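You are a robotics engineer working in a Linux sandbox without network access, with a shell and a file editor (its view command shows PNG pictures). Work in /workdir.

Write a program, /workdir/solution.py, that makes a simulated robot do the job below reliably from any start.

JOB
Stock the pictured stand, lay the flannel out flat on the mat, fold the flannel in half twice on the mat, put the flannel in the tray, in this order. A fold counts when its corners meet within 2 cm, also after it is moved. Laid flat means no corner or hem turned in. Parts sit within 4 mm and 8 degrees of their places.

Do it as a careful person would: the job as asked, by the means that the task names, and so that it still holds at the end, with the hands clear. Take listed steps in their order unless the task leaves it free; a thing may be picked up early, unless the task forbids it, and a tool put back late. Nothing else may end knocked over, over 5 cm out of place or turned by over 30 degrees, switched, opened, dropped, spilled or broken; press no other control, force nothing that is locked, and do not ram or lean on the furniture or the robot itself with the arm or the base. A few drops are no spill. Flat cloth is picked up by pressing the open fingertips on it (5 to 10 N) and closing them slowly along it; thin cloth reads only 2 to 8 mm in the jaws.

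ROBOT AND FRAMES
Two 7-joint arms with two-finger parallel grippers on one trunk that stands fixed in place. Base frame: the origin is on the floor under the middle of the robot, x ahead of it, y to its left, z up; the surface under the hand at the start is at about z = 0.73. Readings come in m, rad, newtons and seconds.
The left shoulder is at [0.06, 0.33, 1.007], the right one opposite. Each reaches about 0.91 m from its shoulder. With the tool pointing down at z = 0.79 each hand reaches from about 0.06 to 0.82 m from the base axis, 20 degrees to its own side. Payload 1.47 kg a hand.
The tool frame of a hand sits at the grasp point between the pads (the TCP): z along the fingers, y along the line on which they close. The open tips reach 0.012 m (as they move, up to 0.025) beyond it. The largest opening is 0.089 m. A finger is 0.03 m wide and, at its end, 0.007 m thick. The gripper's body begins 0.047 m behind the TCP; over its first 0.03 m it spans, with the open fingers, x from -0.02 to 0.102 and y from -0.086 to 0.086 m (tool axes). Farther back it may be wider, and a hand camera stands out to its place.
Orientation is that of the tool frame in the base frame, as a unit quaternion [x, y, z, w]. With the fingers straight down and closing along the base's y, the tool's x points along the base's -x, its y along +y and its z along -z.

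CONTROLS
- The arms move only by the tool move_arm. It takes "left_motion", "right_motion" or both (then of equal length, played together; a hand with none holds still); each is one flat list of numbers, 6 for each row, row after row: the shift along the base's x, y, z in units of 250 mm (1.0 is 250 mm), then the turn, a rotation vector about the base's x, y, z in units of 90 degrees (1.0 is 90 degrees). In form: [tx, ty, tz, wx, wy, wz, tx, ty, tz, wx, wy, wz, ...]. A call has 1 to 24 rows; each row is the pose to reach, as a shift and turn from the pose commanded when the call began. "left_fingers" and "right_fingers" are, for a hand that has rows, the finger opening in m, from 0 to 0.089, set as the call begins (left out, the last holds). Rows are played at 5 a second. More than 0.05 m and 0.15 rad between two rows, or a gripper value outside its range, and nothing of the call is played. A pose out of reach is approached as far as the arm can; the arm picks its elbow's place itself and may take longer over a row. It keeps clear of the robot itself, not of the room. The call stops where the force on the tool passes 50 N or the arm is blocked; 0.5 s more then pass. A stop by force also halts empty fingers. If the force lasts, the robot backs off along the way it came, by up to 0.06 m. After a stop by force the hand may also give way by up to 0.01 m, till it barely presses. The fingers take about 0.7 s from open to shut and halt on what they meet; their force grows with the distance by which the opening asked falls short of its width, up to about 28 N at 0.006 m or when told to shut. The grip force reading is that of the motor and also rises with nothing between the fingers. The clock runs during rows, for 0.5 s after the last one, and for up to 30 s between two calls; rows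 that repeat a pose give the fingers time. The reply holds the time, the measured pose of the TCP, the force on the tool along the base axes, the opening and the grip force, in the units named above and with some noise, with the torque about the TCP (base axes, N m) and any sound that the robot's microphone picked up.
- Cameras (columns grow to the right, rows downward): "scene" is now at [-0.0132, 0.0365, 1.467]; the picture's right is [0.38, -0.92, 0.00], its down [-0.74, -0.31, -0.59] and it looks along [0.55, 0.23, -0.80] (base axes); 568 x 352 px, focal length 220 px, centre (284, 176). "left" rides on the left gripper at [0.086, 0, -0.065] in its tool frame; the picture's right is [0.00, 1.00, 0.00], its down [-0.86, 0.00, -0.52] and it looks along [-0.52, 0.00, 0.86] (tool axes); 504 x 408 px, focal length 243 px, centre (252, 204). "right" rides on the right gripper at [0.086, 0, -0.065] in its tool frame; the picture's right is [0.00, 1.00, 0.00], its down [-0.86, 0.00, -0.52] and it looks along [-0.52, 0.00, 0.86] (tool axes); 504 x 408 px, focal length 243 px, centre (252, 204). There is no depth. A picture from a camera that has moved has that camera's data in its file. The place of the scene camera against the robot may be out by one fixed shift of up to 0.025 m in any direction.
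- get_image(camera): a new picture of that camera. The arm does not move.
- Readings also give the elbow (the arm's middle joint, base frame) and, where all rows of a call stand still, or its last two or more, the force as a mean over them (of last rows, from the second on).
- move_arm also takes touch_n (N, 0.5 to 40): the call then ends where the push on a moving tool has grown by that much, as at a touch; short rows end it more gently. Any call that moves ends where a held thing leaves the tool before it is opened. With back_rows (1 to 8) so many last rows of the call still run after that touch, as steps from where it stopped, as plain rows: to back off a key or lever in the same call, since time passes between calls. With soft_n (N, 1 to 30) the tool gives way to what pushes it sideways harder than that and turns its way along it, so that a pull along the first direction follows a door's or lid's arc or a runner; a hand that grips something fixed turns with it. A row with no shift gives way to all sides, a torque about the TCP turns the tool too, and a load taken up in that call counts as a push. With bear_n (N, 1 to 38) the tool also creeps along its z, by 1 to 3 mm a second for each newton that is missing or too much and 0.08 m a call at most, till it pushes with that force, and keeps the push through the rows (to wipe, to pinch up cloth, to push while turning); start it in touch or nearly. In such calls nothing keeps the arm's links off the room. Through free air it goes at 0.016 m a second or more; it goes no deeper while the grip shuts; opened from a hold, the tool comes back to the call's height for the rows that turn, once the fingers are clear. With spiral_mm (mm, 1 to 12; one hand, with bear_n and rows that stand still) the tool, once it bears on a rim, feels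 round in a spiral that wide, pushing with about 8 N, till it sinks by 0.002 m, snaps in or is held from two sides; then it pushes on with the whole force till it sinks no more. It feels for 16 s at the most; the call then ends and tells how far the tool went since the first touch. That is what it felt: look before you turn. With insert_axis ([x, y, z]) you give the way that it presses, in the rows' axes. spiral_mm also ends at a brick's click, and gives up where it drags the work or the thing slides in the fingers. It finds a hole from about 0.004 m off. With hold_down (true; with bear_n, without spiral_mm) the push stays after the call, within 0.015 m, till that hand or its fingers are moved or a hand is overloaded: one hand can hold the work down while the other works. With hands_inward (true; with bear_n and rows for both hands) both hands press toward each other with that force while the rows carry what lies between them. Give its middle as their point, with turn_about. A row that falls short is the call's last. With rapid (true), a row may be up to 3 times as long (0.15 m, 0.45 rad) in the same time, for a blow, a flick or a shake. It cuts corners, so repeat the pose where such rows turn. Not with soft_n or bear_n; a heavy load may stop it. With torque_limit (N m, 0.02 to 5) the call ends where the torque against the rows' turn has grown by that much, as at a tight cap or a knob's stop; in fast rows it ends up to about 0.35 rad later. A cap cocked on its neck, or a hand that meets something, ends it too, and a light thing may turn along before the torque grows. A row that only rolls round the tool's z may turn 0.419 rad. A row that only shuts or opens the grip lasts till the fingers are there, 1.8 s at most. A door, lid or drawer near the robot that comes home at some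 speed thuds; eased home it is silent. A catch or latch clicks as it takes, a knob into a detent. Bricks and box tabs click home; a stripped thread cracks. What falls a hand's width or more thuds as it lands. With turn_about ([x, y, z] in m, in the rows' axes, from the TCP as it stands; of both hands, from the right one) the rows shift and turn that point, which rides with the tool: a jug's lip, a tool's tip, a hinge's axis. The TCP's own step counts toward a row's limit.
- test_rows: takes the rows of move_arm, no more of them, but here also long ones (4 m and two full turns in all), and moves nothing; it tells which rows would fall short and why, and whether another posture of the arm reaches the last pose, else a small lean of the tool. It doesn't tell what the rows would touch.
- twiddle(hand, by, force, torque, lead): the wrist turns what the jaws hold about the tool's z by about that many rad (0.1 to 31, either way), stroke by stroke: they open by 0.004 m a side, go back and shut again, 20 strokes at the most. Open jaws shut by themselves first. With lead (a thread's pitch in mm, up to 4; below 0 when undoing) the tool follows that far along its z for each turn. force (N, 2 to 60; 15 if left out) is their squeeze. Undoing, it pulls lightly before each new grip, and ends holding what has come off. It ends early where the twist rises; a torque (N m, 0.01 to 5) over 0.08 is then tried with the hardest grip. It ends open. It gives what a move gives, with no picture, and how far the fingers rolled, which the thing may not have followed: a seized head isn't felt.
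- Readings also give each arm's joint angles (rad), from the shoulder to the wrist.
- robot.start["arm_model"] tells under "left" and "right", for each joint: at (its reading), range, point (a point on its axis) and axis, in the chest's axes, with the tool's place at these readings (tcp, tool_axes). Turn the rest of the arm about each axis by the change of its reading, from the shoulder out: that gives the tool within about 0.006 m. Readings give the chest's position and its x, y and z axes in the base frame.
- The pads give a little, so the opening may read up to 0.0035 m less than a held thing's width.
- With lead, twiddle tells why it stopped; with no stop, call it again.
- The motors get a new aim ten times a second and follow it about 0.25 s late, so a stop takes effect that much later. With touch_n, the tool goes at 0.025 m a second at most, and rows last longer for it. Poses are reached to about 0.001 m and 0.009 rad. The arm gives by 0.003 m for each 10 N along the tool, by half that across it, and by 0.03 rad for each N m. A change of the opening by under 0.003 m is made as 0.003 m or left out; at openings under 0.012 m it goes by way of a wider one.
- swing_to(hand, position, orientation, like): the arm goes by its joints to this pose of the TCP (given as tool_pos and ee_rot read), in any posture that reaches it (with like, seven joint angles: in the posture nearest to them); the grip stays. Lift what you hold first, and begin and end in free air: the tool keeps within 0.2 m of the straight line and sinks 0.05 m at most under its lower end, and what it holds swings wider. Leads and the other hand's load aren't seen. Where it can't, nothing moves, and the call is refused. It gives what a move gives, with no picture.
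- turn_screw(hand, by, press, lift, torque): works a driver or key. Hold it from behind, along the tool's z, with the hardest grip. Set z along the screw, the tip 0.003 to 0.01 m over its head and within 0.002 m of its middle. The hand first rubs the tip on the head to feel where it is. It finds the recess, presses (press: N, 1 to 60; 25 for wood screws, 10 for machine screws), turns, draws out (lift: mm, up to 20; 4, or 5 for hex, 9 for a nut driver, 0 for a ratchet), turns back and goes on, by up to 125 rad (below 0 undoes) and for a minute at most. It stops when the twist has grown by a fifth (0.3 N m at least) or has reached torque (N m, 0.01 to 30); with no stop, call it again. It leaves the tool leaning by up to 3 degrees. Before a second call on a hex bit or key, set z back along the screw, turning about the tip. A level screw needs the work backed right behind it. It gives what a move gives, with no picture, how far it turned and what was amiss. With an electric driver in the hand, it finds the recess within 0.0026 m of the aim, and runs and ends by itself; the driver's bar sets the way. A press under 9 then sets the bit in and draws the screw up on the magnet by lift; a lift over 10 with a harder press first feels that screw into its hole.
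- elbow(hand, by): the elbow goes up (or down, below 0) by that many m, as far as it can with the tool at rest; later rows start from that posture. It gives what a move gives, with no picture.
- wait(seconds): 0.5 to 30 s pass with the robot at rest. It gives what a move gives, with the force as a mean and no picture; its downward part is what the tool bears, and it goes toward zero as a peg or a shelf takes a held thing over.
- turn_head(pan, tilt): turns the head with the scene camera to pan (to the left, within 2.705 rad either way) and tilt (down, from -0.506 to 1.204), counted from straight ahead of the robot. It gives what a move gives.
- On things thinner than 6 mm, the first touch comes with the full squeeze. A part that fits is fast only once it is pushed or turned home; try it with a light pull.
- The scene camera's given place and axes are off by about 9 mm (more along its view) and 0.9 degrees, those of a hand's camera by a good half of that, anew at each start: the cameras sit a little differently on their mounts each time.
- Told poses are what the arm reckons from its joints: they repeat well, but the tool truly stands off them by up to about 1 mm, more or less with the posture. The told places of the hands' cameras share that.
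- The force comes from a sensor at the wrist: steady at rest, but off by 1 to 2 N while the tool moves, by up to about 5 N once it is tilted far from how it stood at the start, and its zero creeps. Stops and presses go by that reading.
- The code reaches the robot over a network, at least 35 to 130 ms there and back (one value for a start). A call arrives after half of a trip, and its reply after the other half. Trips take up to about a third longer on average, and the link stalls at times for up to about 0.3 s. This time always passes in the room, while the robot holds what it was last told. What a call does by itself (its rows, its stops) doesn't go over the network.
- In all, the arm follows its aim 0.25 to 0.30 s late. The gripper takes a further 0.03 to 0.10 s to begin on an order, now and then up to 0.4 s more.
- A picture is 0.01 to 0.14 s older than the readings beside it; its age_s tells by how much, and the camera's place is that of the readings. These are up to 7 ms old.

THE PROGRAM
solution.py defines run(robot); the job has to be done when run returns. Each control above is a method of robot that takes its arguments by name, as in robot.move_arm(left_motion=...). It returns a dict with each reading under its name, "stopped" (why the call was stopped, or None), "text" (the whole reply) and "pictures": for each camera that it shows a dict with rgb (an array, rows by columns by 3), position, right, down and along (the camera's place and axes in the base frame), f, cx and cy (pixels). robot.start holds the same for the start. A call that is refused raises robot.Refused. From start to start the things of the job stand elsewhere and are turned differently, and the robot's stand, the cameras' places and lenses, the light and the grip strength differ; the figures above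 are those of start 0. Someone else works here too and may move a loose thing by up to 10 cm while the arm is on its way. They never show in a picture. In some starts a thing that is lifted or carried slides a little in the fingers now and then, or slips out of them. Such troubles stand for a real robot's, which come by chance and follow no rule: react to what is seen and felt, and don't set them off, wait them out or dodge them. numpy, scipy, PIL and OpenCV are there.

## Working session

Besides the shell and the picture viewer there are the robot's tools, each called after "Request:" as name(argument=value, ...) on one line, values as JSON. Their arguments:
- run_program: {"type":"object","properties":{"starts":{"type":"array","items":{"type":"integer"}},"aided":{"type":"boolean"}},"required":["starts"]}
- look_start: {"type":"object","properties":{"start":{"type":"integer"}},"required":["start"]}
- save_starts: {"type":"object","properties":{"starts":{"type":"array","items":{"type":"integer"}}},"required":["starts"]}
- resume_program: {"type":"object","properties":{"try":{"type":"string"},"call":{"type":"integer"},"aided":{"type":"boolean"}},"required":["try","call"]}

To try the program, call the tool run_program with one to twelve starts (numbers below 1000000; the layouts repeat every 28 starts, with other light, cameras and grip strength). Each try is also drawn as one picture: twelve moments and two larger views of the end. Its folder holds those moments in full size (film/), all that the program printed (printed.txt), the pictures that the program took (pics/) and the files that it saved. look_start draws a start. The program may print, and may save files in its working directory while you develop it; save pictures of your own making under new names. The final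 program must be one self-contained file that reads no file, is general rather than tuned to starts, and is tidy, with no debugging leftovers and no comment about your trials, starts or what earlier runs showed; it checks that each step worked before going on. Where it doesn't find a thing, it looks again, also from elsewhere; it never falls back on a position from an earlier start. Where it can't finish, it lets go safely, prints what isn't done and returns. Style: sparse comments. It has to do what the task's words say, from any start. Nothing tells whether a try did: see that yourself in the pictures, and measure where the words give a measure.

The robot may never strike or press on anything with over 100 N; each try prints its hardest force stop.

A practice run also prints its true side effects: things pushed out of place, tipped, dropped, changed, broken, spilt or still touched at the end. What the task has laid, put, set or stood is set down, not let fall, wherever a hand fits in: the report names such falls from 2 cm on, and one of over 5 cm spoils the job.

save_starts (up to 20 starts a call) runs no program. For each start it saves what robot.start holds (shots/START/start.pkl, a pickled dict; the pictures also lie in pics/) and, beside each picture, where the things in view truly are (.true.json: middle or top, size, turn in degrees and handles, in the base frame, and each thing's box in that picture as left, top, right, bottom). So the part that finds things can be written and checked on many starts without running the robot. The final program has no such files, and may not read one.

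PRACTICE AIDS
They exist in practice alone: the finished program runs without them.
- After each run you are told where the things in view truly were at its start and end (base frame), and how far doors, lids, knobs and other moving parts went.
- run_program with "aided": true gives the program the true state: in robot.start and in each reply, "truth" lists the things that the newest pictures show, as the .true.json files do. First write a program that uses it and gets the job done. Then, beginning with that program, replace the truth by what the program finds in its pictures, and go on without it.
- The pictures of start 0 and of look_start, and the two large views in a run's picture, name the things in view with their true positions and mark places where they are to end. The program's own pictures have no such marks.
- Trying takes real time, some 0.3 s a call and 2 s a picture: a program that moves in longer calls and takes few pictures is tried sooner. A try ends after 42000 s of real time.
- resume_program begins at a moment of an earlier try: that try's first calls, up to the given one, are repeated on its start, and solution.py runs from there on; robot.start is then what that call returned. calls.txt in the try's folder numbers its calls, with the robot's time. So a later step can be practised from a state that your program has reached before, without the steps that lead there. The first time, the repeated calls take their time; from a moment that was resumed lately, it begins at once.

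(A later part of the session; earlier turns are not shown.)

```bash
cd /workdir && sed -n 258,380p src/50_cloth.py
```

```text
        rig.stay(hands, 2, fingers=0.028)
        self.holding = {}
        strokes = [([(0.005, 0), (0.5 * sweep, -0.004), (sweep, -0.004)], 0.006)] if sweep else []
        for path, step in strokes + [([(sweep + 0.004, 0.012), (sweep + 0.012, 0.05)], 0.014)]:
            self.carry({hand: [Stop(end.place + way * ahead + 0.16 * min(ahead, sweep) * unit(end.place - middle), end.height + up, end.yaw)
                               for ahead, up in path] for hand, end in ends.items()}, way, step, rest=1)

    def let_go(self):
        """Sets down whatever cloth the hands still hold; what hangs from them is trailed over the mat toward the robot."""
        self.holds()
        for hand in set(HANDS) - set(self.holding):
            if self.holding:
                self.rig.go(hand, self.rig.aim[hand].moved(0.03 * UP), fingers=0.03)
                self.bench.park(hand)
        if self.holding:
            pinches, mat, tips = dict(self.holding), self.bench[MAT].p, {hand: self.tips(hand) for hand in self.holding}
            middle = np.mean(list(tips.values()), 0)
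            way, up = -unit(sum(pinch.inward for pinch in pinches.values())), middle[2] - TABLE
            end, path = vec(max(middle[0], mat[0] - 0.2), middle[1]), []
            if up > 0.08:
                way, end = vec(-1, 0), vec(mat[0] - 0.13, np.clip(middle[1], mat[1] - 0.05, mat[1] + 0.03))
                path.append((min(up, 0.3) - 0.02, up))
            places = {hand: tip[:2] + end - middle[:2] for hand, tip in tips.items()}
            cramped = self.near_tray(list(places.values()))
            path.append((0, 0.028 if cramped else self.bench.support(end) - TABLE + 0.012))
            self.carry({hand: [Stop(place - short * way, height, self.rig.aim[hand].yaw) for short, height in path]
                        for hand, place in places.items()}, way, 0.025, rest=1)
            self.holding = pinches
            self.release(way, 0.03 * (not cramped and all(pinch.bite.top < PACKET.top for pinch in pinches.values())))


class Folder(Hands):
    """Spreads the flannel, folds it twice and lays it in the tray."""
    HANDY = vec(0.38, 0.16)
    MOST_STEPS = 28

    def __init__(self, bench):
        super().__init__(bench)
        self.place, self.laid_edge = bench[MAT].p[:2], []
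        self.repeats, self.doubts, self.leeway = 0, 0, 0.0
        self.peeled = False

    def look(self, height=0.42, top=HEM.top):
        """The outline from above; where it is cut off or missing, the hand looks again from elsewhere."""
        bench, place, found = self.bench, self.place, []
        hand = "left" if place[1] > 0.03 else "right"
        bench.park(other_hand(hand))
        bench.unwind(hand)
        for attempt, shift in enumerate([(0, 0), (0, 0), (0.05, -0.15), (-0.1, 0.15), (0.1, 0.1), (-0.1, -0.1)]):
            view = bench.view_of(hand, place, height + 0.02 * min(attempt, 3), -PI / 2, 0.12)
            outline = Outline(view, place, 0.9, bench.support(place) - TABLE + top)
            found += [outline] * bool(outline.found)
            if outline.whole and (norm(outline.middle - place) < 0.07 or attempt > 0):
                break
            place, height = outline.middle if outline.found else bench[MAT].p[:2] + shift, 0.42
            if outline.found and not outline.whole:
                place = place + 0.025 * (attempt + 1) * unit(outline.points[~outline.seen].mean(0) - place)
        if not found:
            raise Trouble("the flannel was not found")
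        outline = found[-1] if found[-1].whole else max(found, key=lambda outline: outline.area)
        self.place = outline.middle
        dbg("outline %.3f uneven %.1f" % (outline.area / SIDE ** 2, 1000 * outline.unevenness()), outline.size, cloth_truth(), "fill %.3f" % (outline.area / outline.size.prod()), outline.whole)
        return outline

    def in_tray(self, outline):
        return self.bench[TRAY].inset(outline.middle)[0] > 0

    def spot(self, toward, length, width, run_up):
        """A handy place on the mat for a rectangle that is laid along a heading, clear of other things and with room for the run-up."""
        bench, options = self.bench, []
        rim = np.array([vec(place * [length, width] / 2, 0.008) for place in grid(*[np.linspace(-1, 1, 11)] * 2) if np.abs(place).max() > 0.99])
        touchdown = grid([-length / 2 - run_up], np.linspace(-width, width, 11) / 2, [0])
        leeway = MAT.size[:2] / 2 - turned(toward).apply(rim).max(0)[:2]
        for x, y, turn in grid(np.linspace(-leeway[0], leeway[0], 17), np.linspace(-leeway[1], leeway[1], 23), (-0.1, -0.05, 0, 0.05, 0.1)):
            middle = bench[MAT].p + [x, y, 0]
            points, line = (turned(toward + turn).apply(part) + middle for part in (rim, touchdown))
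            rooms = vec(bench[MAT].inset(points).min() + 0.006, -bench[TRAY].inset(points).max() - 0.02, 0.003 - bench[BOARD].inset(points).max(),
                        bench[STAND].distance(points).min(), bench[LEAFLET].distance(points).min() - 0.04)
            short = max(0, bench[TRAY].inset(line).max() + 0.005, bench[LEAFLET].inset(line).max() + 0.005)
            far_right = points[np.argmax(points @ [1, -1, 0])]
            stretch = rises(norm((far_right - SHOULDER["right"])[:2]), 0.685, 0.703) * (length == SIDE)
            handiness = 2 * np.abs(middle[:2] - self.HANDY).sum() + 0.5 * (abs(turn) + stretch) + 10 * max(0, middle[1] - 0.3)
            options.append((np.exp(-rooms / 0.012).sum() + handiness + 6 * short, Spot(middle[:2], heading(toward + turn), max(0.03, run_up - short))))
        return min(options, key=lambda option: option[0])[1]

    # ---- laying it out flat

    @staticmethod
    def pinches(hand, tip, side):
        """Ways of pinching a tip: a flat one across the hem that leaves it on that side, a rolled one across its point."""
        rolled = 1 - rises(tip.angle, 0.9, 1.3)
        for (twist, inset), flip in itertools.product(((0, 0), (0.4, 0), (-0.4, 0), (0.8, 0), (1.2, 0), (0, 0.009), (0, 0.022)), (0, PI)):
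            along = heading(angle_of(tip.ways[side]) + side * (rolled * tip.angle / 2 + twist))
            flat = Pinch.across(hand, tip.p, along, side * left_of(along), HEM, flip, inset)
            share = max(rolled, rises(twist, 0.2, 0.8))
            offset = (1 - share) * flat.offset + share * 0.022 * unit(tip.ways[1] + tip.ways[-1])
            cost = 0.1 * (flip != 0) + 1.2 * abs(twist) + 45 * inset
            yield flat._replace(offset=offset, cost=cost).with_bite(drift=HEM.drift * (share < 0.5))

    @staticmethod
    def laying(pair, spot, span):
        """The stops that trail the hanging flannel onto the mat, from its far side toward the robot."""
        facing, length = angle_of(-spot.way), SIDE - HEM.depth
        turn = wrap(facing + PI / 2 - angle_of(pair["left"].mark - pair["right"].mark))
        path = [(length - 0.07, length + 0.04)] + trailing(length, spot.run_up)
        middle = spot.middle + left_of(spot.way) * (pair["left"].inset - pair["right"].inset) / 2
        return {hand: [Stop(abreast(middle - (short + SIDE / 2 - length) * spot.way, facing, span)[hand], up,
                            wrap(facing + PI / 2, pinch.yaw + turn, PI)) for short, up in path] for hand, pinch in pair.items()}

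    def lifting(self, pair, spot, span):
        """The stops that lift the held hem from where the hands are and turn it across the spot."""
        tips, stops = {hand: self.tips(hand)[:2] for hand in HANDS}, {hand: [] for hand in HANDS}
        across, middle = tips["left"] - tips["right"], (tips["left"] + tips["right"]) / 2
        top = {hand: laying[0] for hand, laying in self.laying(pair, spot, span).items()}
        goal, turn = (top["left"].place + top["right"].place) / 2, wrap(angle_of(spot.way) - PI / 2 - angle_of(across))
        for share, rise in ((0, 0.2), (0.15, 0.45), (0.4, 0.7), (0.7, 0.9), (1, 1)):
            places = abreast(middle + share * (goal - middle), angle_of(-spot.way) - (1 - share) * turn, span + (1 - rise) * (norm(across) - span))
            for hand in HANDS:
                stops[hand].append(Stop(places[hand], top[hand].height * rise, pair[hand].yaw + share * (top[hand].yaw - pair[hand].yaw)))
        return stops

    def choose(self, outline, spot):
        """The best pinches at the two ends of a hem, in the order in which to make them; None if no hem can be taken."""
```

```bash
cd /workdir && cat src/40_outline.py src/45_room.py src/90_main.py
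```

```text
# ---------------------------------------------------------------- seeing the flannel

Tip = namedtuple("Tip", "p index angle ways")


def purple(view):
    """Above 0 where a pixel has the flannel's colour."""
    _, red, green = view.tones.transpose(2, 0, 1)
    return np.minimum(red - green - 0.4, 3 * np.minimum(-green - 0.1, red + 0.03))


def crossing(first, second):
    """Where the lines through two runs of points cross."""
    normals = [np.linalg.svd(points - points.mean(0))[2][1] for points in (first, second)]
    return np.linalg.lstsq(normals, [normal @ points.mean(0) for normal, points in zip(normals, (first, second))], rcond=None)[0]


class Outline:
    """The flannel's outline on the table as one picture shows it, counter-clockwise."""
    STEP = 0.002

    def __init__(self, view, middle, size, height):
        self.view, self.plan = view, Plan(middle, size, 0.0012, TABLE + height)
        image, seen = self.plan.draw(view, purple(view))
        labels, count = ndimage.label(ndimage.binary_opening((image > 0) & seen, iterations=1))
        sizes = np.bincount(labels.ravel(), minlength=2)[1:]
        self.mask = ndimage.binary_fill_holes(labels == np.argmax(sizes) + 1)
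        self.area, self.tips = self.mask.sum() * self.plan.cell ** 2, []
        self.found = self.whole = self.area > 0.0008
        if self.found:
            self.trace(cv2.distanceTransform(np.pad(seen[1:-1, 1:-1], 1).astype(np.uint8), cv2.DIST_L2, 3) * self.plan.cell)

    def trace(self, margin):
        pixels = max(cv2.findContours(self.mask.astype(np.uint8), cv2.RETR_EXTERNAL, cv2.CHAIN_APPROX_NONE)[0], key=len)[:, 0]
        points = ndimage.gaussian_filter1d(self.plan.place(pixels), 1.0, axis=0, mode="wrap")
        points = points if cv2.contourArea(points.astype(np.float32), True) > 0 else points[::-1]
        run = vec(0, np.cumsum(norm(np.roll(points, -1, 0) - points)))
        self.points = np.column_stack([np.interp(np.arange(0, run[-1], self.STEP), run, vec(column, column[0])) for column in points.T])
        self.inside = self.plan.places[self.mask][::7]
        self.middle = self.inside.mean(0)
        open_view = sample(margin, self.plan.pixel(self.points)[None])[0] > 0.005
        self.whole, self.seen = open_view.all(), open_view
        ahead, behind = (np.roll(self.points, -k, 0) - self.points for k in (14, -14))
        angles = (angle_of(behind.T) - angle_of(ahead.T)) % (2 * PI)
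        sharpest = (angles == ndimage.minimum_filter1d(angles, 15, mode="wrap")) & ndimage.minimum_filter1d(open_view, 15, mode="wrap")
        self.tips = [self.tip_at(index, angles[index]) for index in np.flatnonzero(sharpest & (angles < 2.5))]

    def tip_at(self, index, angle):
        legs = {side: self.points[(index + side * np.arange(3, 18)) % len(self.points)] for side in (1, -1)}
        p, sharp = self.points[index], crossing(*legs.values())
        p = sharp if norm(sharp - p) < 0.005 else p
        return Tip(p, index, angle, {side: unit(leg[6:].mean(0) - p) for side, leg in legs.items()})

    def covers(self, place):
        return sample(self.mask.astype(np.uint8), self.plan.pixel(place)[None, None])[0, 0] > 0

    @cached_property
    def box(self):
        """The corners of the smallest rectangle round the outline: near left, near right, far right, far left."""
        corners = cv2.boxPoints(cv2.minAreaRect(self.points.astype(np.float32))).astype(float)
        corners = corners[np.argsort(angle_of((corners - self.middle).T))]
        return np.roll(corners, -np.argmax([unit(corners[k] - corners[(k + 1) % 4]) @ heading(1.4) for k in range(4)]), 0)

    @cached_property
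    def corners(self):
        return np.array([self.tip_at(np.argmin(norm(self.points - corner)), PI / 2).p for corner in self.box])

    @property
    def size(self):
        """The width and the length of that rectangle, as the robot faces it."""
        return norm(self.box[1:3] - self.box[:2])

    def unevenness(self):
        """By how much the outline falls short of the flat flannel's, in m."""
        sides, diagonals = norm(np.roll(self.corners, -1, 0) - self.corners), norm(self.corners[:2] - self.corners[2:])
        return max(SIDE - sides.min(), 1.414 * SIDE - diagonals.mean(), SIDE - self.area / SIDE)

    def beside(self, side, shares):
        """The points of the outline at these shares of the way along a side: 0 near, 1 right, 2 far, 3 left."""
        start, end = self.box[side % 4], self.box[(side + 1) % 4]
        return self.points[[np.argmin(norm(self.points - start - share * (end - start))) for share in shares]]

    @cached_property
    def frame(self):
        """Where the lines of the four sides cross."""
        sides = [self.beside(side, np.linspace(0.1, 0.9, 25)) for side in range(4)]
        return np.array([crossing(sides[k - 1], sides[k]) for k in range(4)])

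    def shear(self):
        """By how much the right side is ahead of the left one, either way."""
        return np.ptp(norm(self.frame[:2] - self.frame[2:])) / 1.414

    def bluntness(self):
        """How much is missing of each corner."""
        return np.array([((corner - self.points) @ unit(corner - self.middle)).min() for corner in self.frame])

    def midline(self, side):
        """The points of a side and of the opposite one that lie halfway between the other two."""
        shares = np.linspace(0.08, 0.24, 9)
        inner = np.array([(self.beside(side + 1, run) + self.beside(side + 3, 1 - run)).mean(0) / 2 for run in (shares, 1 - shares)])
        way = unit(inner[1] - inner[0])
        return np.array([inner[0] + way * ((self.beside(side + k, (0.45, 0.5, 0.55)).mean(0) - inner[0]) @ way) for k in (0, 2)])

    def crease_ends(self):
        """The ends of the near side, left and right; stray corners further back do not shift them."""
        near, shares = self.beside(0, np.linspace(0.1, 0.9, 25)), np.linspace(0.1, 0.35, 12)
        along = np.linalg.svd(near - near.mean(0))[2][0]
        return np.array([near.mean(0) + along * ((side.mean(0) - near.mean(0)) @ along) for side in (self.beside(3, 1 - shares), self.beside(1, shares))])

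    def curl(self, corner, view):
        """About how high a corner stands: by that much it seems to stick out in a low view from over the cloth."""
        low = Outline(view, corner, 0.34, self.plan.z - TABLE)
        points = low.points[low.seen] if low.found else np.zeros((0, 2))
        beyond = np.array([-cv2.pointPolygonTest(self.points.astype(np.float32), tuple(point), True) for point in points])
        tip, hems = beyond[norm(points - corner) < 0.035], beyond[np.abs(norm(points - corner) - 0.09) < 0.03]
        return tip.max() - np.median(hems) if len(tip) and len(hems) else 0.0

    def is_folded(self, width, length, leeway):
        """Whether it is a rectangle of this size; layers that do not meet make it larger and leave its corners empty."""
        excess = self.size - [width, length] - 0.002
        return bool((np.abs(excess) < 0.0095 + leeway).all() and self.area > (0.962 - 4 * leeway) * self.size.prod())

    def open_side(self):
        """The ends of the side at which a strip or a packet unfolds; none if it is neither."""
        return self.box[1:3] if self.is_folded(SIDE / 2, SIDE, 0.035) else self.box[2:] if self.is_folded(SIDE / 2, SIDE / 2, 0.025) else []

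    def outermost(self, place, way):
        """The point of the outline near a place that sticks out most along a way."""
        offsets = self.points - place
        return self.points[np.argmax(offsets @ way - 8 * norm(offsets) ** 2)]

    def unmoved(self, views):
        """Whether new pictures show each side of the outline where it was."""
        ahead = np.roll(self.points, -4, 0) - np.roll(self.points, 4, 0)
        inward = 0.008 * left_of(ahead.T).T / norm(ahead)[:, None]
        seen, agrees = np.zeros((2, len(ahead)), bool)
        for view in views:
            inner, outer = (view.project(np.insert(self.points + side * inward, 2, self.plan.z, 1)) for side in (1, -1))
            shown = view.shows(inner) & view.shows(outer)
            seen |= shown
            agrees |= shown & (sample(purple(view), inner[None])[0] > 0) & (sample(purple(view), outer[None])[0] < 0)
        sides = [seen & (inward @ unit(a - b) > 0.006) for a, b in zip(self.box, np.roll(self.box, 1, 0))]
        dbg("unmoved", [(side.sum(), agrees[side].sum()) for side in sides])
        return all(agrees[side].mean() > 0.4 for side in sides if side.sum() > 20)

    def tip_near(self, place, into):
        """The nearest tip from which the cloth lies the way into; None if there is none."""
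        tips = [tip for tip in self.tips if norm(tip.p - place) < 0.03 and tip.angle < 2.2 and unit(tip.ways[1] + tip.ways[-1]) @ unit(into) > 0.6]
        return min(tips, key=lambda tip: norm(tip.p - place)).p if tips else None

    def hems(self):
        """Pairs of tips that may be the two ends of a hem, the likeliest first, each with a cost."""
        found, count, spread = [], len(self.points), rises(self.area / SIDE ** 2, 0.35, 0.7)
        for a, b in itertools.permutations(self.tips, 2):
            length = norm(b.p - a.p)
            if (b.index - a.index) % count < 0.55 * count and 0.1 < length < SIDE + 0.02:
                outside = np.mean((self.inside - a.p) @ left_of(unit(b.p - a.p)) < -0.004)
                blunt = sum(2 * rises(tip.angle, 1.7, 2.5) + 0.8 * abs(tip.angle - 0.6 - spread) for tip in (a, b))
                found.append((blunt + 14 * outside + abs(SIDE - length) * (4 + 14 * spread) + 25 * max(0, 0.16 - length), a, b))
        return sorted(found, key=lambda hem: hem[0])


# ---------------------------------------------------------------- making room on the mat

def footprint(thing):
    return thing.point(grid(np.linspace(-1, 1, 9), np.linspace(-1, 1, 9), [0]) * thing.shape.size / 2)


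def shifted(thing, shift, turn):
    return Thing(thing.shape, thing.p + vec(shift, 0), turned(turn) * thing.rot)


def tray_heading(tray):
    """The one of the tray's two ways along which the wrists can lay the flannel in."""
    return wrap(tray.yaw, -0.25, PI / 2)


class Clearer:
    """Slides the tray and the leaflet off the mat, by less than would put them out of place."""
    MOST_SHIFT = 0.042

    def __init__(self, bench):
        self.bench, self.rig = bench, bench.rig

    def find_tray(self):
        bench, place = self.bench, self.bench[TRAY].p
        for attempt in range(4):
            views = [bench.view_of("right", place, 0.33 + 0.03 * attempt, yaw - attempt, 0.15) for yaw in (-1.6, -0.5)[:1 + (attempt > 0)]]
            tray = find_level(TRAY, views, place, np.arange(0, PI / 2, 0.04))
            dbg("tray", tray.score, against_truth(tray))
            if tray.score > 0.4 and norm(tray.p - place) < 0.04:
                return bench.note(tray)
            place = tray.p if tray.score > 0.3 else place
        return bench[TRAY]

    def check_leaflet(self, goal):
        bench, front = self.bench, goal.point([-0.12, 0, 0])[:2]
        bench.park("right")
        leaflet = find_leaflet([bench.view_of("left", front + [0, y], 0.34, -PI / 2, 0.1) for y in (-0.08, 0.08)], goal)
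        dbg("leaflet", leaflet.score, against_truth(leaflet), leaflet.p, leaflet.yaw, "goal", goal.p, goal.yaw)
        if leaflet.score > 0.2:
            bench.note(leaflet)

    def tray_goal(self, tray):
        """Where the tray is least in the way and well turned; None if it is good enough where it is."""
        def cost(place):
            hull = footprint(place)
            crowding = max(0, self.bench[MAT].inset(hull).max()) + max(0, 0.01 - self.bench[LEAFLET].distance(hull).min())
            return crowding + 0.2 * max(0, abs(tray_heading(place) + 0.25) - 0.4)

        goals = [(shifted(tray, (0, -shift), turn), 0.1 * shift + 0.01 * abs(turn))
                 for shift, turn in grid(np.linspace(0, self.MOST_SHIFT, 5), np.linspace(-0.4, 0.4, 17))]
        goal = min(goals, key=lambda option: cost(option[0]) + option[1])[0]
        return goal if cost(goal) < cost(tray) - 0.012 else None

    def slide_tray(self, tray, goal):
        """Takes the tray by its rim and slides it."""
        rig, bench, options = self.rig, self.bench, []
        for side, flip in grid(np.arange(4) * PI / 2, (-PI / 2, PI / 2)):
            rim = vec(heading(side) * (TRAY.size[0] / 2 - 0.003), -0.001)
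            yaw = wrap(tray.yaw + side + flip, azimuth("right", tray.point(rim)) - PI)
            poses = [Pose.by_point(place.point(rim), yaw + wrap(place.yaw - tray.yaw)) for place in (tray, goal)]
            if all(within_reach("right", pose) and bench.hand_room(pose, 0.04, 0, skip=[TRAY]) > 0 for pose in poses):
                options.append((heading(tray.yaw + side) @ [0.3, 1] + 0.1 * abs(yaw - rig.aim["right"].yaw), poses))
        if not options:
            return
        start, end = min(options, key=lambda option: option[0])[1]
        if not bench.travel("right", start.moved(0.04 * UP), fingers=0.035):
            return
        seen = fit(tray, [rig.look("right")], (6, 4, 3, 2), LEVEL)
        dbg("tray again", seen.score, seen.p - tray.p, "goal", goal.p - tray.p, goal.yaw - tray.yaw)
        if seen.score > 0.3 and norm(seen.p - tray.p) < 0.008 and rig.go("right", start, step=0.005, rest=1, touch_n=6):
            rig.stay("right", 2, fingers=0.014)
            rig.stay("right", 2, fingers=0)
            dbg("tray grip", rig.gap("right"), rig.force("right"))
            if rig.gap("right") > 0.001:
                rig.go("right", end, step=0.004, rest=2, touch_n=15)
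            dbg("tray slid", rig.gap("right"), rig.force("right"), rig.pose("right").p - end.p)
            rig.stay("right", 3, fingers=0.03)
        rig.go("right", rig.pose("right").moved(0.05 * UP), step=0.02, rest=1)

    def pusher(self, hand, start, end):
        """Poses before and after a push on the leaflet's front in which only the fingertips touch it."""
        bench, way = self.bench, heading(self.bench[LEAFLET].yaw)
        body = hand_points(0.0, 0.0)[hand_points(0.0, 0.0)[:, 2] < -0.03]
        for lean, turn in sorted(grid((0.2, 0.35, 0.5), np.arange(-1.6, 1.7, 0.4)), key=lambda pair: pair[0] + 0.2 * abs(pair[1])):
            yaw = wrap(angle_of(way) + turn, azimuth(hand, start) - PI)
            tips = vec(way, 0) * (0.015 * abs(np.cos(turn)) + 0.007 * abs(np.sin(turn)))
            before, touching, after = (Pose.by_point(place - tips, yaw, lean * way) for place in (start - vec(0.02 * way, 0), start, end))
            if within_reach(hand, before) and within_reach(hand, after) and bench.room(touching.point(body)) > 0:
                return before, after
        return None

    def push_leaflet(self):
        """Pushes the leaflet back and square with the fingertips of both hands, low on its front."""
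        rig, bench, leaflet = self.rig, self.bench, self.bench[LEAFLET]
        if bench[MAT].inset(footprint(leaflet)).max() < 0.003:
            return
        turn = np.clip(-leaflet.yaw, -0.3, 0.3)
        goal = shifted(leaflet, 0.034 * heading(leaflet.yaw + turn / 2), turn)
        pushes = {hand: self.pusher(hand, *(place.point([-0.0855, side, -0.1025]) for place in (leaflet, goal)))
                  for hand, side in zip(HANDS, (0.13, -0.13))}
        dbg("pushes", [push and (push[0].p, push[0].yaw, push[0].lean) for push in pushes.values()])
        if all(pushes.values()) and all(bench.travel(hand, pushes[hand][0], fingers=0) for hand in HANDS):
            rig.move({hand: [pushes[hand][1]] for hand in HANDS}, step=0.004, rest=1, touch_n=18)
            dbg("pushed", rig.now["stopped"], rig.force("left"), rig.force("right"))
            rig.move({hand: [rig.aim[hand].moved([-0.03, 0, 0.08])] for hand in HANDS}, step=0.02)
            self.check_leaflet(goal)

    def run(self):
        self.bench.park("left")
        for _ in range(2):
            tray = self.find_tray()
            goal = self.tray_goal(tray)
            if goal is None:
                break
            self.slide_tray(tray, goal)
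            after = self.find_tray()
            if norm(after.p - tray.p) > 0.004 or abs(wrap(after.yaw - tray.yaw, 0, PI / 2)) > 0.05:
                break
        self.push_leaflet()


# ---------------------------------------------------------------- the job

def run(robot):
    bench = Bench(Rig(robot))
    try:
        bench.survey()
    except Exception as trouble:
        print(f"Neither the stand nor the flannel is done: {trouble}.")
        return
    for worker, undone in ((Stocker(bench), "The stand is not fully stocked"), (Folder(bench), "The flannel is not folded and in the tray")):
        try:
            worker.run()
        except Exception as trouble:
            print(f"{undone}: {trouble}.")
            dbg(__import__("traceback").format_exc()[-900:])
            bench.bumps = 0
            with contextlib.suppress(Trouble, robot.Refused):
                worker.let_go()
    with contextlib.suppress(Trouble, robot.Refused):
        for hand in HANDS:
            bench.park(hand)
```

```bash
cd /workdir && cat dev/q3.py dev/q4.py dev/devtools.py; ls runs | tail -15
```

```text
import sys; sys.path.insert(0,'/workdir/dev')
from lib import *
for run in sys.argv[1:]:
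  for d in sorted(glob.glob('/workdir/runs/%s_*'%run)):
    files=sorted(glob.glob(d+'/p*.pkl'),key=lambda f:int(f.split('/p')[-1].split('_')[0])); T=layout(int(d.split('start')[-1]))
    for f in files[:12]: T.update(pickle.load(open(f,'rb'))['truth'])
    b=T['polishing board']; board=Thing(BOARD,np.array(b['centre']),turned(np.radians(b['yaw']+90)))
    out=[]; armed=False
    for f in files:
        if 'dbghang' in f: armed=True
        if 'dbghigh' in f: out.append('F') if (not out or out[-1]!='F') else None
        if armed and 'view_of' in f:
            p=pickle.load(open(f,'rb')); t=p['truth'].get('flannel')
            if not t: continue
            armed=False; c=np.array(t['own_corners']); o=[int(np.argmax(c @ w)) for w in ([1, -1, 0], [1, 1, 0], [-1, 1, 0], [-1, -1, 0])]
            z=np.round((c[o,2]-.73-.01*(board.inset(c[o,:2])>0))*1000).astype(int)
            out.append('%s o%.2f %s'%(''.join(map(str,o)),t['lies_open'],','.join(map(str,z))))
    print(d[-3:],' | '.join(out))
import sys; sys.path.insert(0,'/workdir/dev')
from lib import *
ims=[];lab=[]
for s in sys.argv[4:]:
    d='/workdir/runs/%s_start%s'%(sys.argv[1],s)
    P=sorted(load(d+'/p*_view_of.pkl'),key=lambda p:int(p['file'].split('/p')[-1].split('_')[0]))
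    for p in P:
        if p['by'][1] in ('_frun','run') and 'Clearer' not in str(p['by']):
            ims.append((np.clip(p['rgb']/255.*1.1,0,1)**0.8*255).astype(np.uint8)); lab.append(s+' '+p['file'].split('/p')[-1][:3])
print(len(ims)); show(ims,int(sys.argv[2]),float(sys.argv[3]),lab)
# ---- development only
import builtins, os, pickle, time
np.set_printoptions(precision=4, suppress=True, linewidth=200)
START = int(os.getcwd().split('start')[-1].split('_')[0]) if 'start' in os.getcwd() else 0
_log = open('log.txt', 'w') if 'runs' in os.getcwd() else None
def print(*a):
    builtins.print(*a, file=_log, flush=True)
TRUTH = {}
class Spy:
    """Logs calls and saves pictures."""
    STD = ('tool_pos', 'ee_rot', 'wrist_force', 'moment', 'finger_gap', 'finger_force', 'joint angles', 'elbow:', 'mean force', 'joints allow', 'chest', 'head pan', 'stops so far')
    def __init__(s, robot):
        s.r = robot; s.start = robot.start; s.Refused = robot.Refused; s.n = 0; s.last = robot.start; s.calls = open('trace.txt', 'w')
        TRUTH.update({t['name']: t for t in robot.start.get('truth', [])})
    def __getattr__(s, name):
        def call(**k):
            import sys
            f = sys._getframe(1); chain = []
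            while f and len(chain) < 6:
                if f.f_code.co_name not in ('play', 'move', 'go', 'stay', 'look', '<module>', '<dictcomp>', '<listcomp>'): chain.append(f.f_code.co_name)
                if f.f_code.co_name == 'run': break
                f = f.f_back
            r = getattr(s.r, name)(**k); s.n += 1
            TRUTH.update({t['name']: t for t in r.get('truth', [])})
            extra = [l for l in r['text'].split('\n') if not l.startswith('t:') and not any(x in l[:32] for x in s.STD) and l != 'taken']
            if name == 'get_image':
                p = r['pictures'][k['camera']]
                pickle.dump({**p, 'truth': {t['name']: t for t in r.get('truth', [])}, 'state': {a: b for a, b in s.last.items() if a not in ('pictures', 'truth', 'text')}, 'by': chain}, open('p%03d_%s_%s.pkl' % (s.n, k['camera'], chain[0]), 'wb'))
                line = k['camera']
            elif 't' in r:
                s.last = r
                line = 't=%.1f ' % r['t'] + str({a: b for a, b in k.items() if 'motion' not in a})
                for h in HANDS:
                    if h + '_motion' in k or k.get('hand') == h:
                        line += ' | %s %s F%s g%s/%s J%s' % (h[0], r[h + '_tool_pos'], r.get(h + '_mean force', r[h + '_wrist_force']), r[h + '_finger_gap'], r[h + '_finger_force'], np.round(r[h + '_joint angles'], 1).tolist())
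            else: line = ''
            s.calls.write('%d %s %s %s %s\n' % (s.n, '<'.join(chain[:3]), name, line, extra or '')); s.calls.flush()
            if name != 'test_rows' and any(('out of reach' in l or 'passed its limit' in l or 'blocked' in l) for l in extra): print('!!', s.n, chain[:2], str(extra)[:200])
            return r
        return call

NAMES = {'stand': 'polishing stand', 'tin': 'wax tin', 'lid': 'wax tin lid', 'block': 'buffing block', 'rouge': 'rouge bar', 'board': 'polishing board'}
def against_truth(t):
    T = TRUTH.get(NAMES.get(t.shape.name, t.shape.name))
    if not T: return ''
    return '[%s t%.1f/%d%s]' % (((t.p - T.get('centre', T.get('top'))) * 1000).round(1), np.degrees(t.tilt), T.get('tilt', 0),
                                '' if t.shape.form == 'disc' else ' y%.1f' % wrap(np.degrees(t.yaw) - T['yaw'], 0, 90))
def errors(bench):
    return '\n'.join('%s %.2f %s' % (s.name, t.score, against_truth(t)) for s, t in bench.things.items())
def cloth_truth():
    t = TRUTH.get('flannel')
    if not t: return ''
    c = np.array(t['own_corners']); worst = 1000 * max(norm(a - b) for a in c for b in c)
    pairs = sorted(1000 * norm(c[i] - c[j]) for i in range(4) for j in range(i))[:2]
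    return 'open %s top %s %s own %s' % (t['lies_open'], t['top_z'], 'ALL %.0f' % worst if worst < 90 else 'PAIRS %.0f %.0f' % tuple(pairs) if pairs[1] < 60 else '', ' '.join('%d,%d,%d' % tuple(np.round((np.array(c) - [0, 0, .73]) * 1000)) for c in t['own_corners']))
dbg = print
def dbg_look(folder, tag, hands=None):
    if not TRUTH: return
    def call():
        for h in (hands or sorted(folder.holding) or HANDS): folder.rig.look(h)
    call.__code__ = call.__code__.replace(co_name='dbg' + tag)
    call()
    print(tag, cloth_truth(), [folder.rig.pose(h).point([0, 0, .0255]) for h in sorted(folder.holding)], [folder.rig.gap(h) for h in sorted(folder.holding)])
def corner_truth(p):
    t = TRUTH.get('flannel')
    if not t: return ''
    c = np.array(t['own_corners']); k = np.argmin(norm(c[:, :2] - p))
    return 'c%d%s' % (k, np.round((c[k] - vec(p, TABLE)) * 1000).astype(int).tolist())
060_start440
060_start443
061_start443
062_start448
062_start449
062_start450
062_start451
062_start452
062_start453
062_start455
062_start460
062_start462
062_start467
062_start470
062_start473
```

```bash
cd /workdir && for s in 451 455 467 470; do echo == $s; cat runs/062_start$s/printed.txt | cut -c1-200; done; python3 dev/q4.py 062 5 0.62 455 467
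```

```text
== 451
flat 2.4 g1.9 g9.6 u87.4/s18.6/b6 2301 o0.73 z1,1,34,4 >0 t=188
flat 0.9 g3.0 g3.0 u5.2/s5.9/b7 c1.1 c12.2 3210 o1.00 z13,15,1,1 >0 t=273
flat 1.9 g1.9 g3.0 u44.7/s15.6/b29 2301 o0.89 z1,3,25,1 >0 t=340
flat 3.4 g3.0 g3.0 u32.3/s8.7/b33 3210 o0.96 z1,15,15,7 >0 t=404
flat 0.7 g3.0 g3.7 u21.6/s2.2/b3 2301 o0.93 z1,8,5,1 >0 t=479
flat 0.3 g2.2 g3.0 u65.4/s9.8/b4 3210 o0.82 z1,2,16,1 >0 t=545
flat 0.9 g4.1 g3.0 u23.8/s6.9/b5 2301 o0.92 z1,1,18,1 >0 t=614
flat 0.6 g2.2 g3.7 u67.9/s11.0/b7 3210 o0.84 z1,3,8,1 >0 t=682
flat 1.5 g4.4 g3.0 u69.4/s24.4/b13 2301 o0.89 z1,2,19,1 >0 t=757
flat 0.6 g3.3 g3.3 u42.7/s4.0/b20 3210 o0.91 z1,17,16,1 >0 t=822
end t=852
== 455
flat 3.2 g2.8 g2.4 u39.0/s8.0/b17 2301 o0.87 z1,1,1,1 >0 t=167
flat 3.1 g2.8 g2.4 u5.3/s7.8/b6 c3.1 c10.0 3210 o0.99 z11,15,18,1 >0 t=246
flat 1.2 g2.8 g2.0 u11.2/s7.1/b13 2301 o1.00 z1,1,14,1 >0 t=331
flat 2.6 g2.8 g2.8 u23.8/s9.2/b11 3210 o0.99 z6,14,20,1 >0 t=401
flat 1.2 g2.0 g2.8 u12.5/s11.9/b16 2301 o1.00 z1,1,12,1 >0 t=477
flat 2.6 g2.8 g2.8 u26.1/s9.5/b14 3210 o0.99 z3,12,16,1 >0 t=553
flat 0.9 g2.8 g2.8 u7.4/s4.3/b16 2301 o1.00 z1,1,13,1 >0 t=630
flat 2.8 g2.8 g2.4 u20.2/s11.3/b11 3210 o0.99 z9,11,19,1 >0 t=698
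flat 1.0 g2.4 g2.8 u15.0/s6.0/b15 2301 o1.00 z1,1,14,1 >0 t=770
flat 2.8 g2.8 g2.8 u17.6/s5.6/b13 3210 o0.99 z9,15,22,1 >0 t=846
end t=850
== 467
flat 6.0 g2.1 u248.1/s96.5/b33 3002 o0.31 z3,4,4,1 >0 t=122
flat 2.9 g2.1 g3.2 u208.3/s48.6/b15 1201 o0.38 z4,6,1,4 >0 t=197
flat 4.0 g2.7 g2.3 u18.6/s11.7/b18 2103 o0.98 z9,15,5,1 >0 t=265
flat 1.0 g2.7 g2.3 u10.2/s8.0/b10 2103 o0.99 z9,11,6,1 >0 t=329
flat 2.3 g2.7 g2.3 u11.8/s8.0/b16 2301 o0.99 z1,12,6,1 >0 t=400
flat 3.5 g3.2 g2.7 u9.0/s9.9/b14 2301 o0.98 z1,5,4,1 >0 t=469
flat 3.1 g3.2 g2.7 u8.8/s3.4/b6 c8.1 2103 o0.99 z7,21,7,7 >0 t=544
flat 1.7 g2.7 g2.1 u14.9/s5.2/b19 2301 o0.99 z1,5,5,1 >0 t=619
flat 3.2 g2.7 g2.3 u20.0/s5.5/b17 2301 o0.99 z1,5,3,1 >0 t=686
flat 2.6 g2.7 g3.2 u15.1/s5.8/b13 2103 o0.95 z27,20,8,7 >0 t=763
flat 1.7 g2.7 g2.1 u16.4/s10.7/b18 2301 o0.99 z1,5,4,1 >0 t=837
end t=851
== 470
flat 2.8 g1.9 g2.8 u16.1/s10.9/b10 2301 o0.97 z1,1,1,20 >0 t=199
flat 1.9 g2.8 g2.8 u10.8/s2.0/b16 3210 o0.98 z11,11,1,16 >0 t=274
flat 1.1 g2.8 g2.8 u10.7/s0.7/b10 0321 o1.00 z13,2,1,1 >0 t=356
flat 2.3 g11.5 g2.5 u11.2/s0.7/b15 0123 o1.00 z11,19,5,5 >0 t=419
flat 1.0 g2.8 g2.8 u16.3/s1.2/b16 1032 o1.00 z1,10,12,2 >0 t=493
flat 2.1 g1.9 u13.5/s3.9/b15 1032 o0.99 z1,10,13,3 >0 t=540
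flat 1.3 g2.5 g2.8 u7.0/s4.9/b11 0321 o0.99 z8,1,3,1 >0 t=606
flat 2.1 g1.9 g0.0 g3.7 u16.7/s11.5/b8 1032 o0.95 z1,9,7,3 >0 t=694
flat 2.2 g2.8 g2.8 u62.9/s31.9/b19 1230 o0.89 z21,8,10,1 >0 t=778
end t=850
26
```

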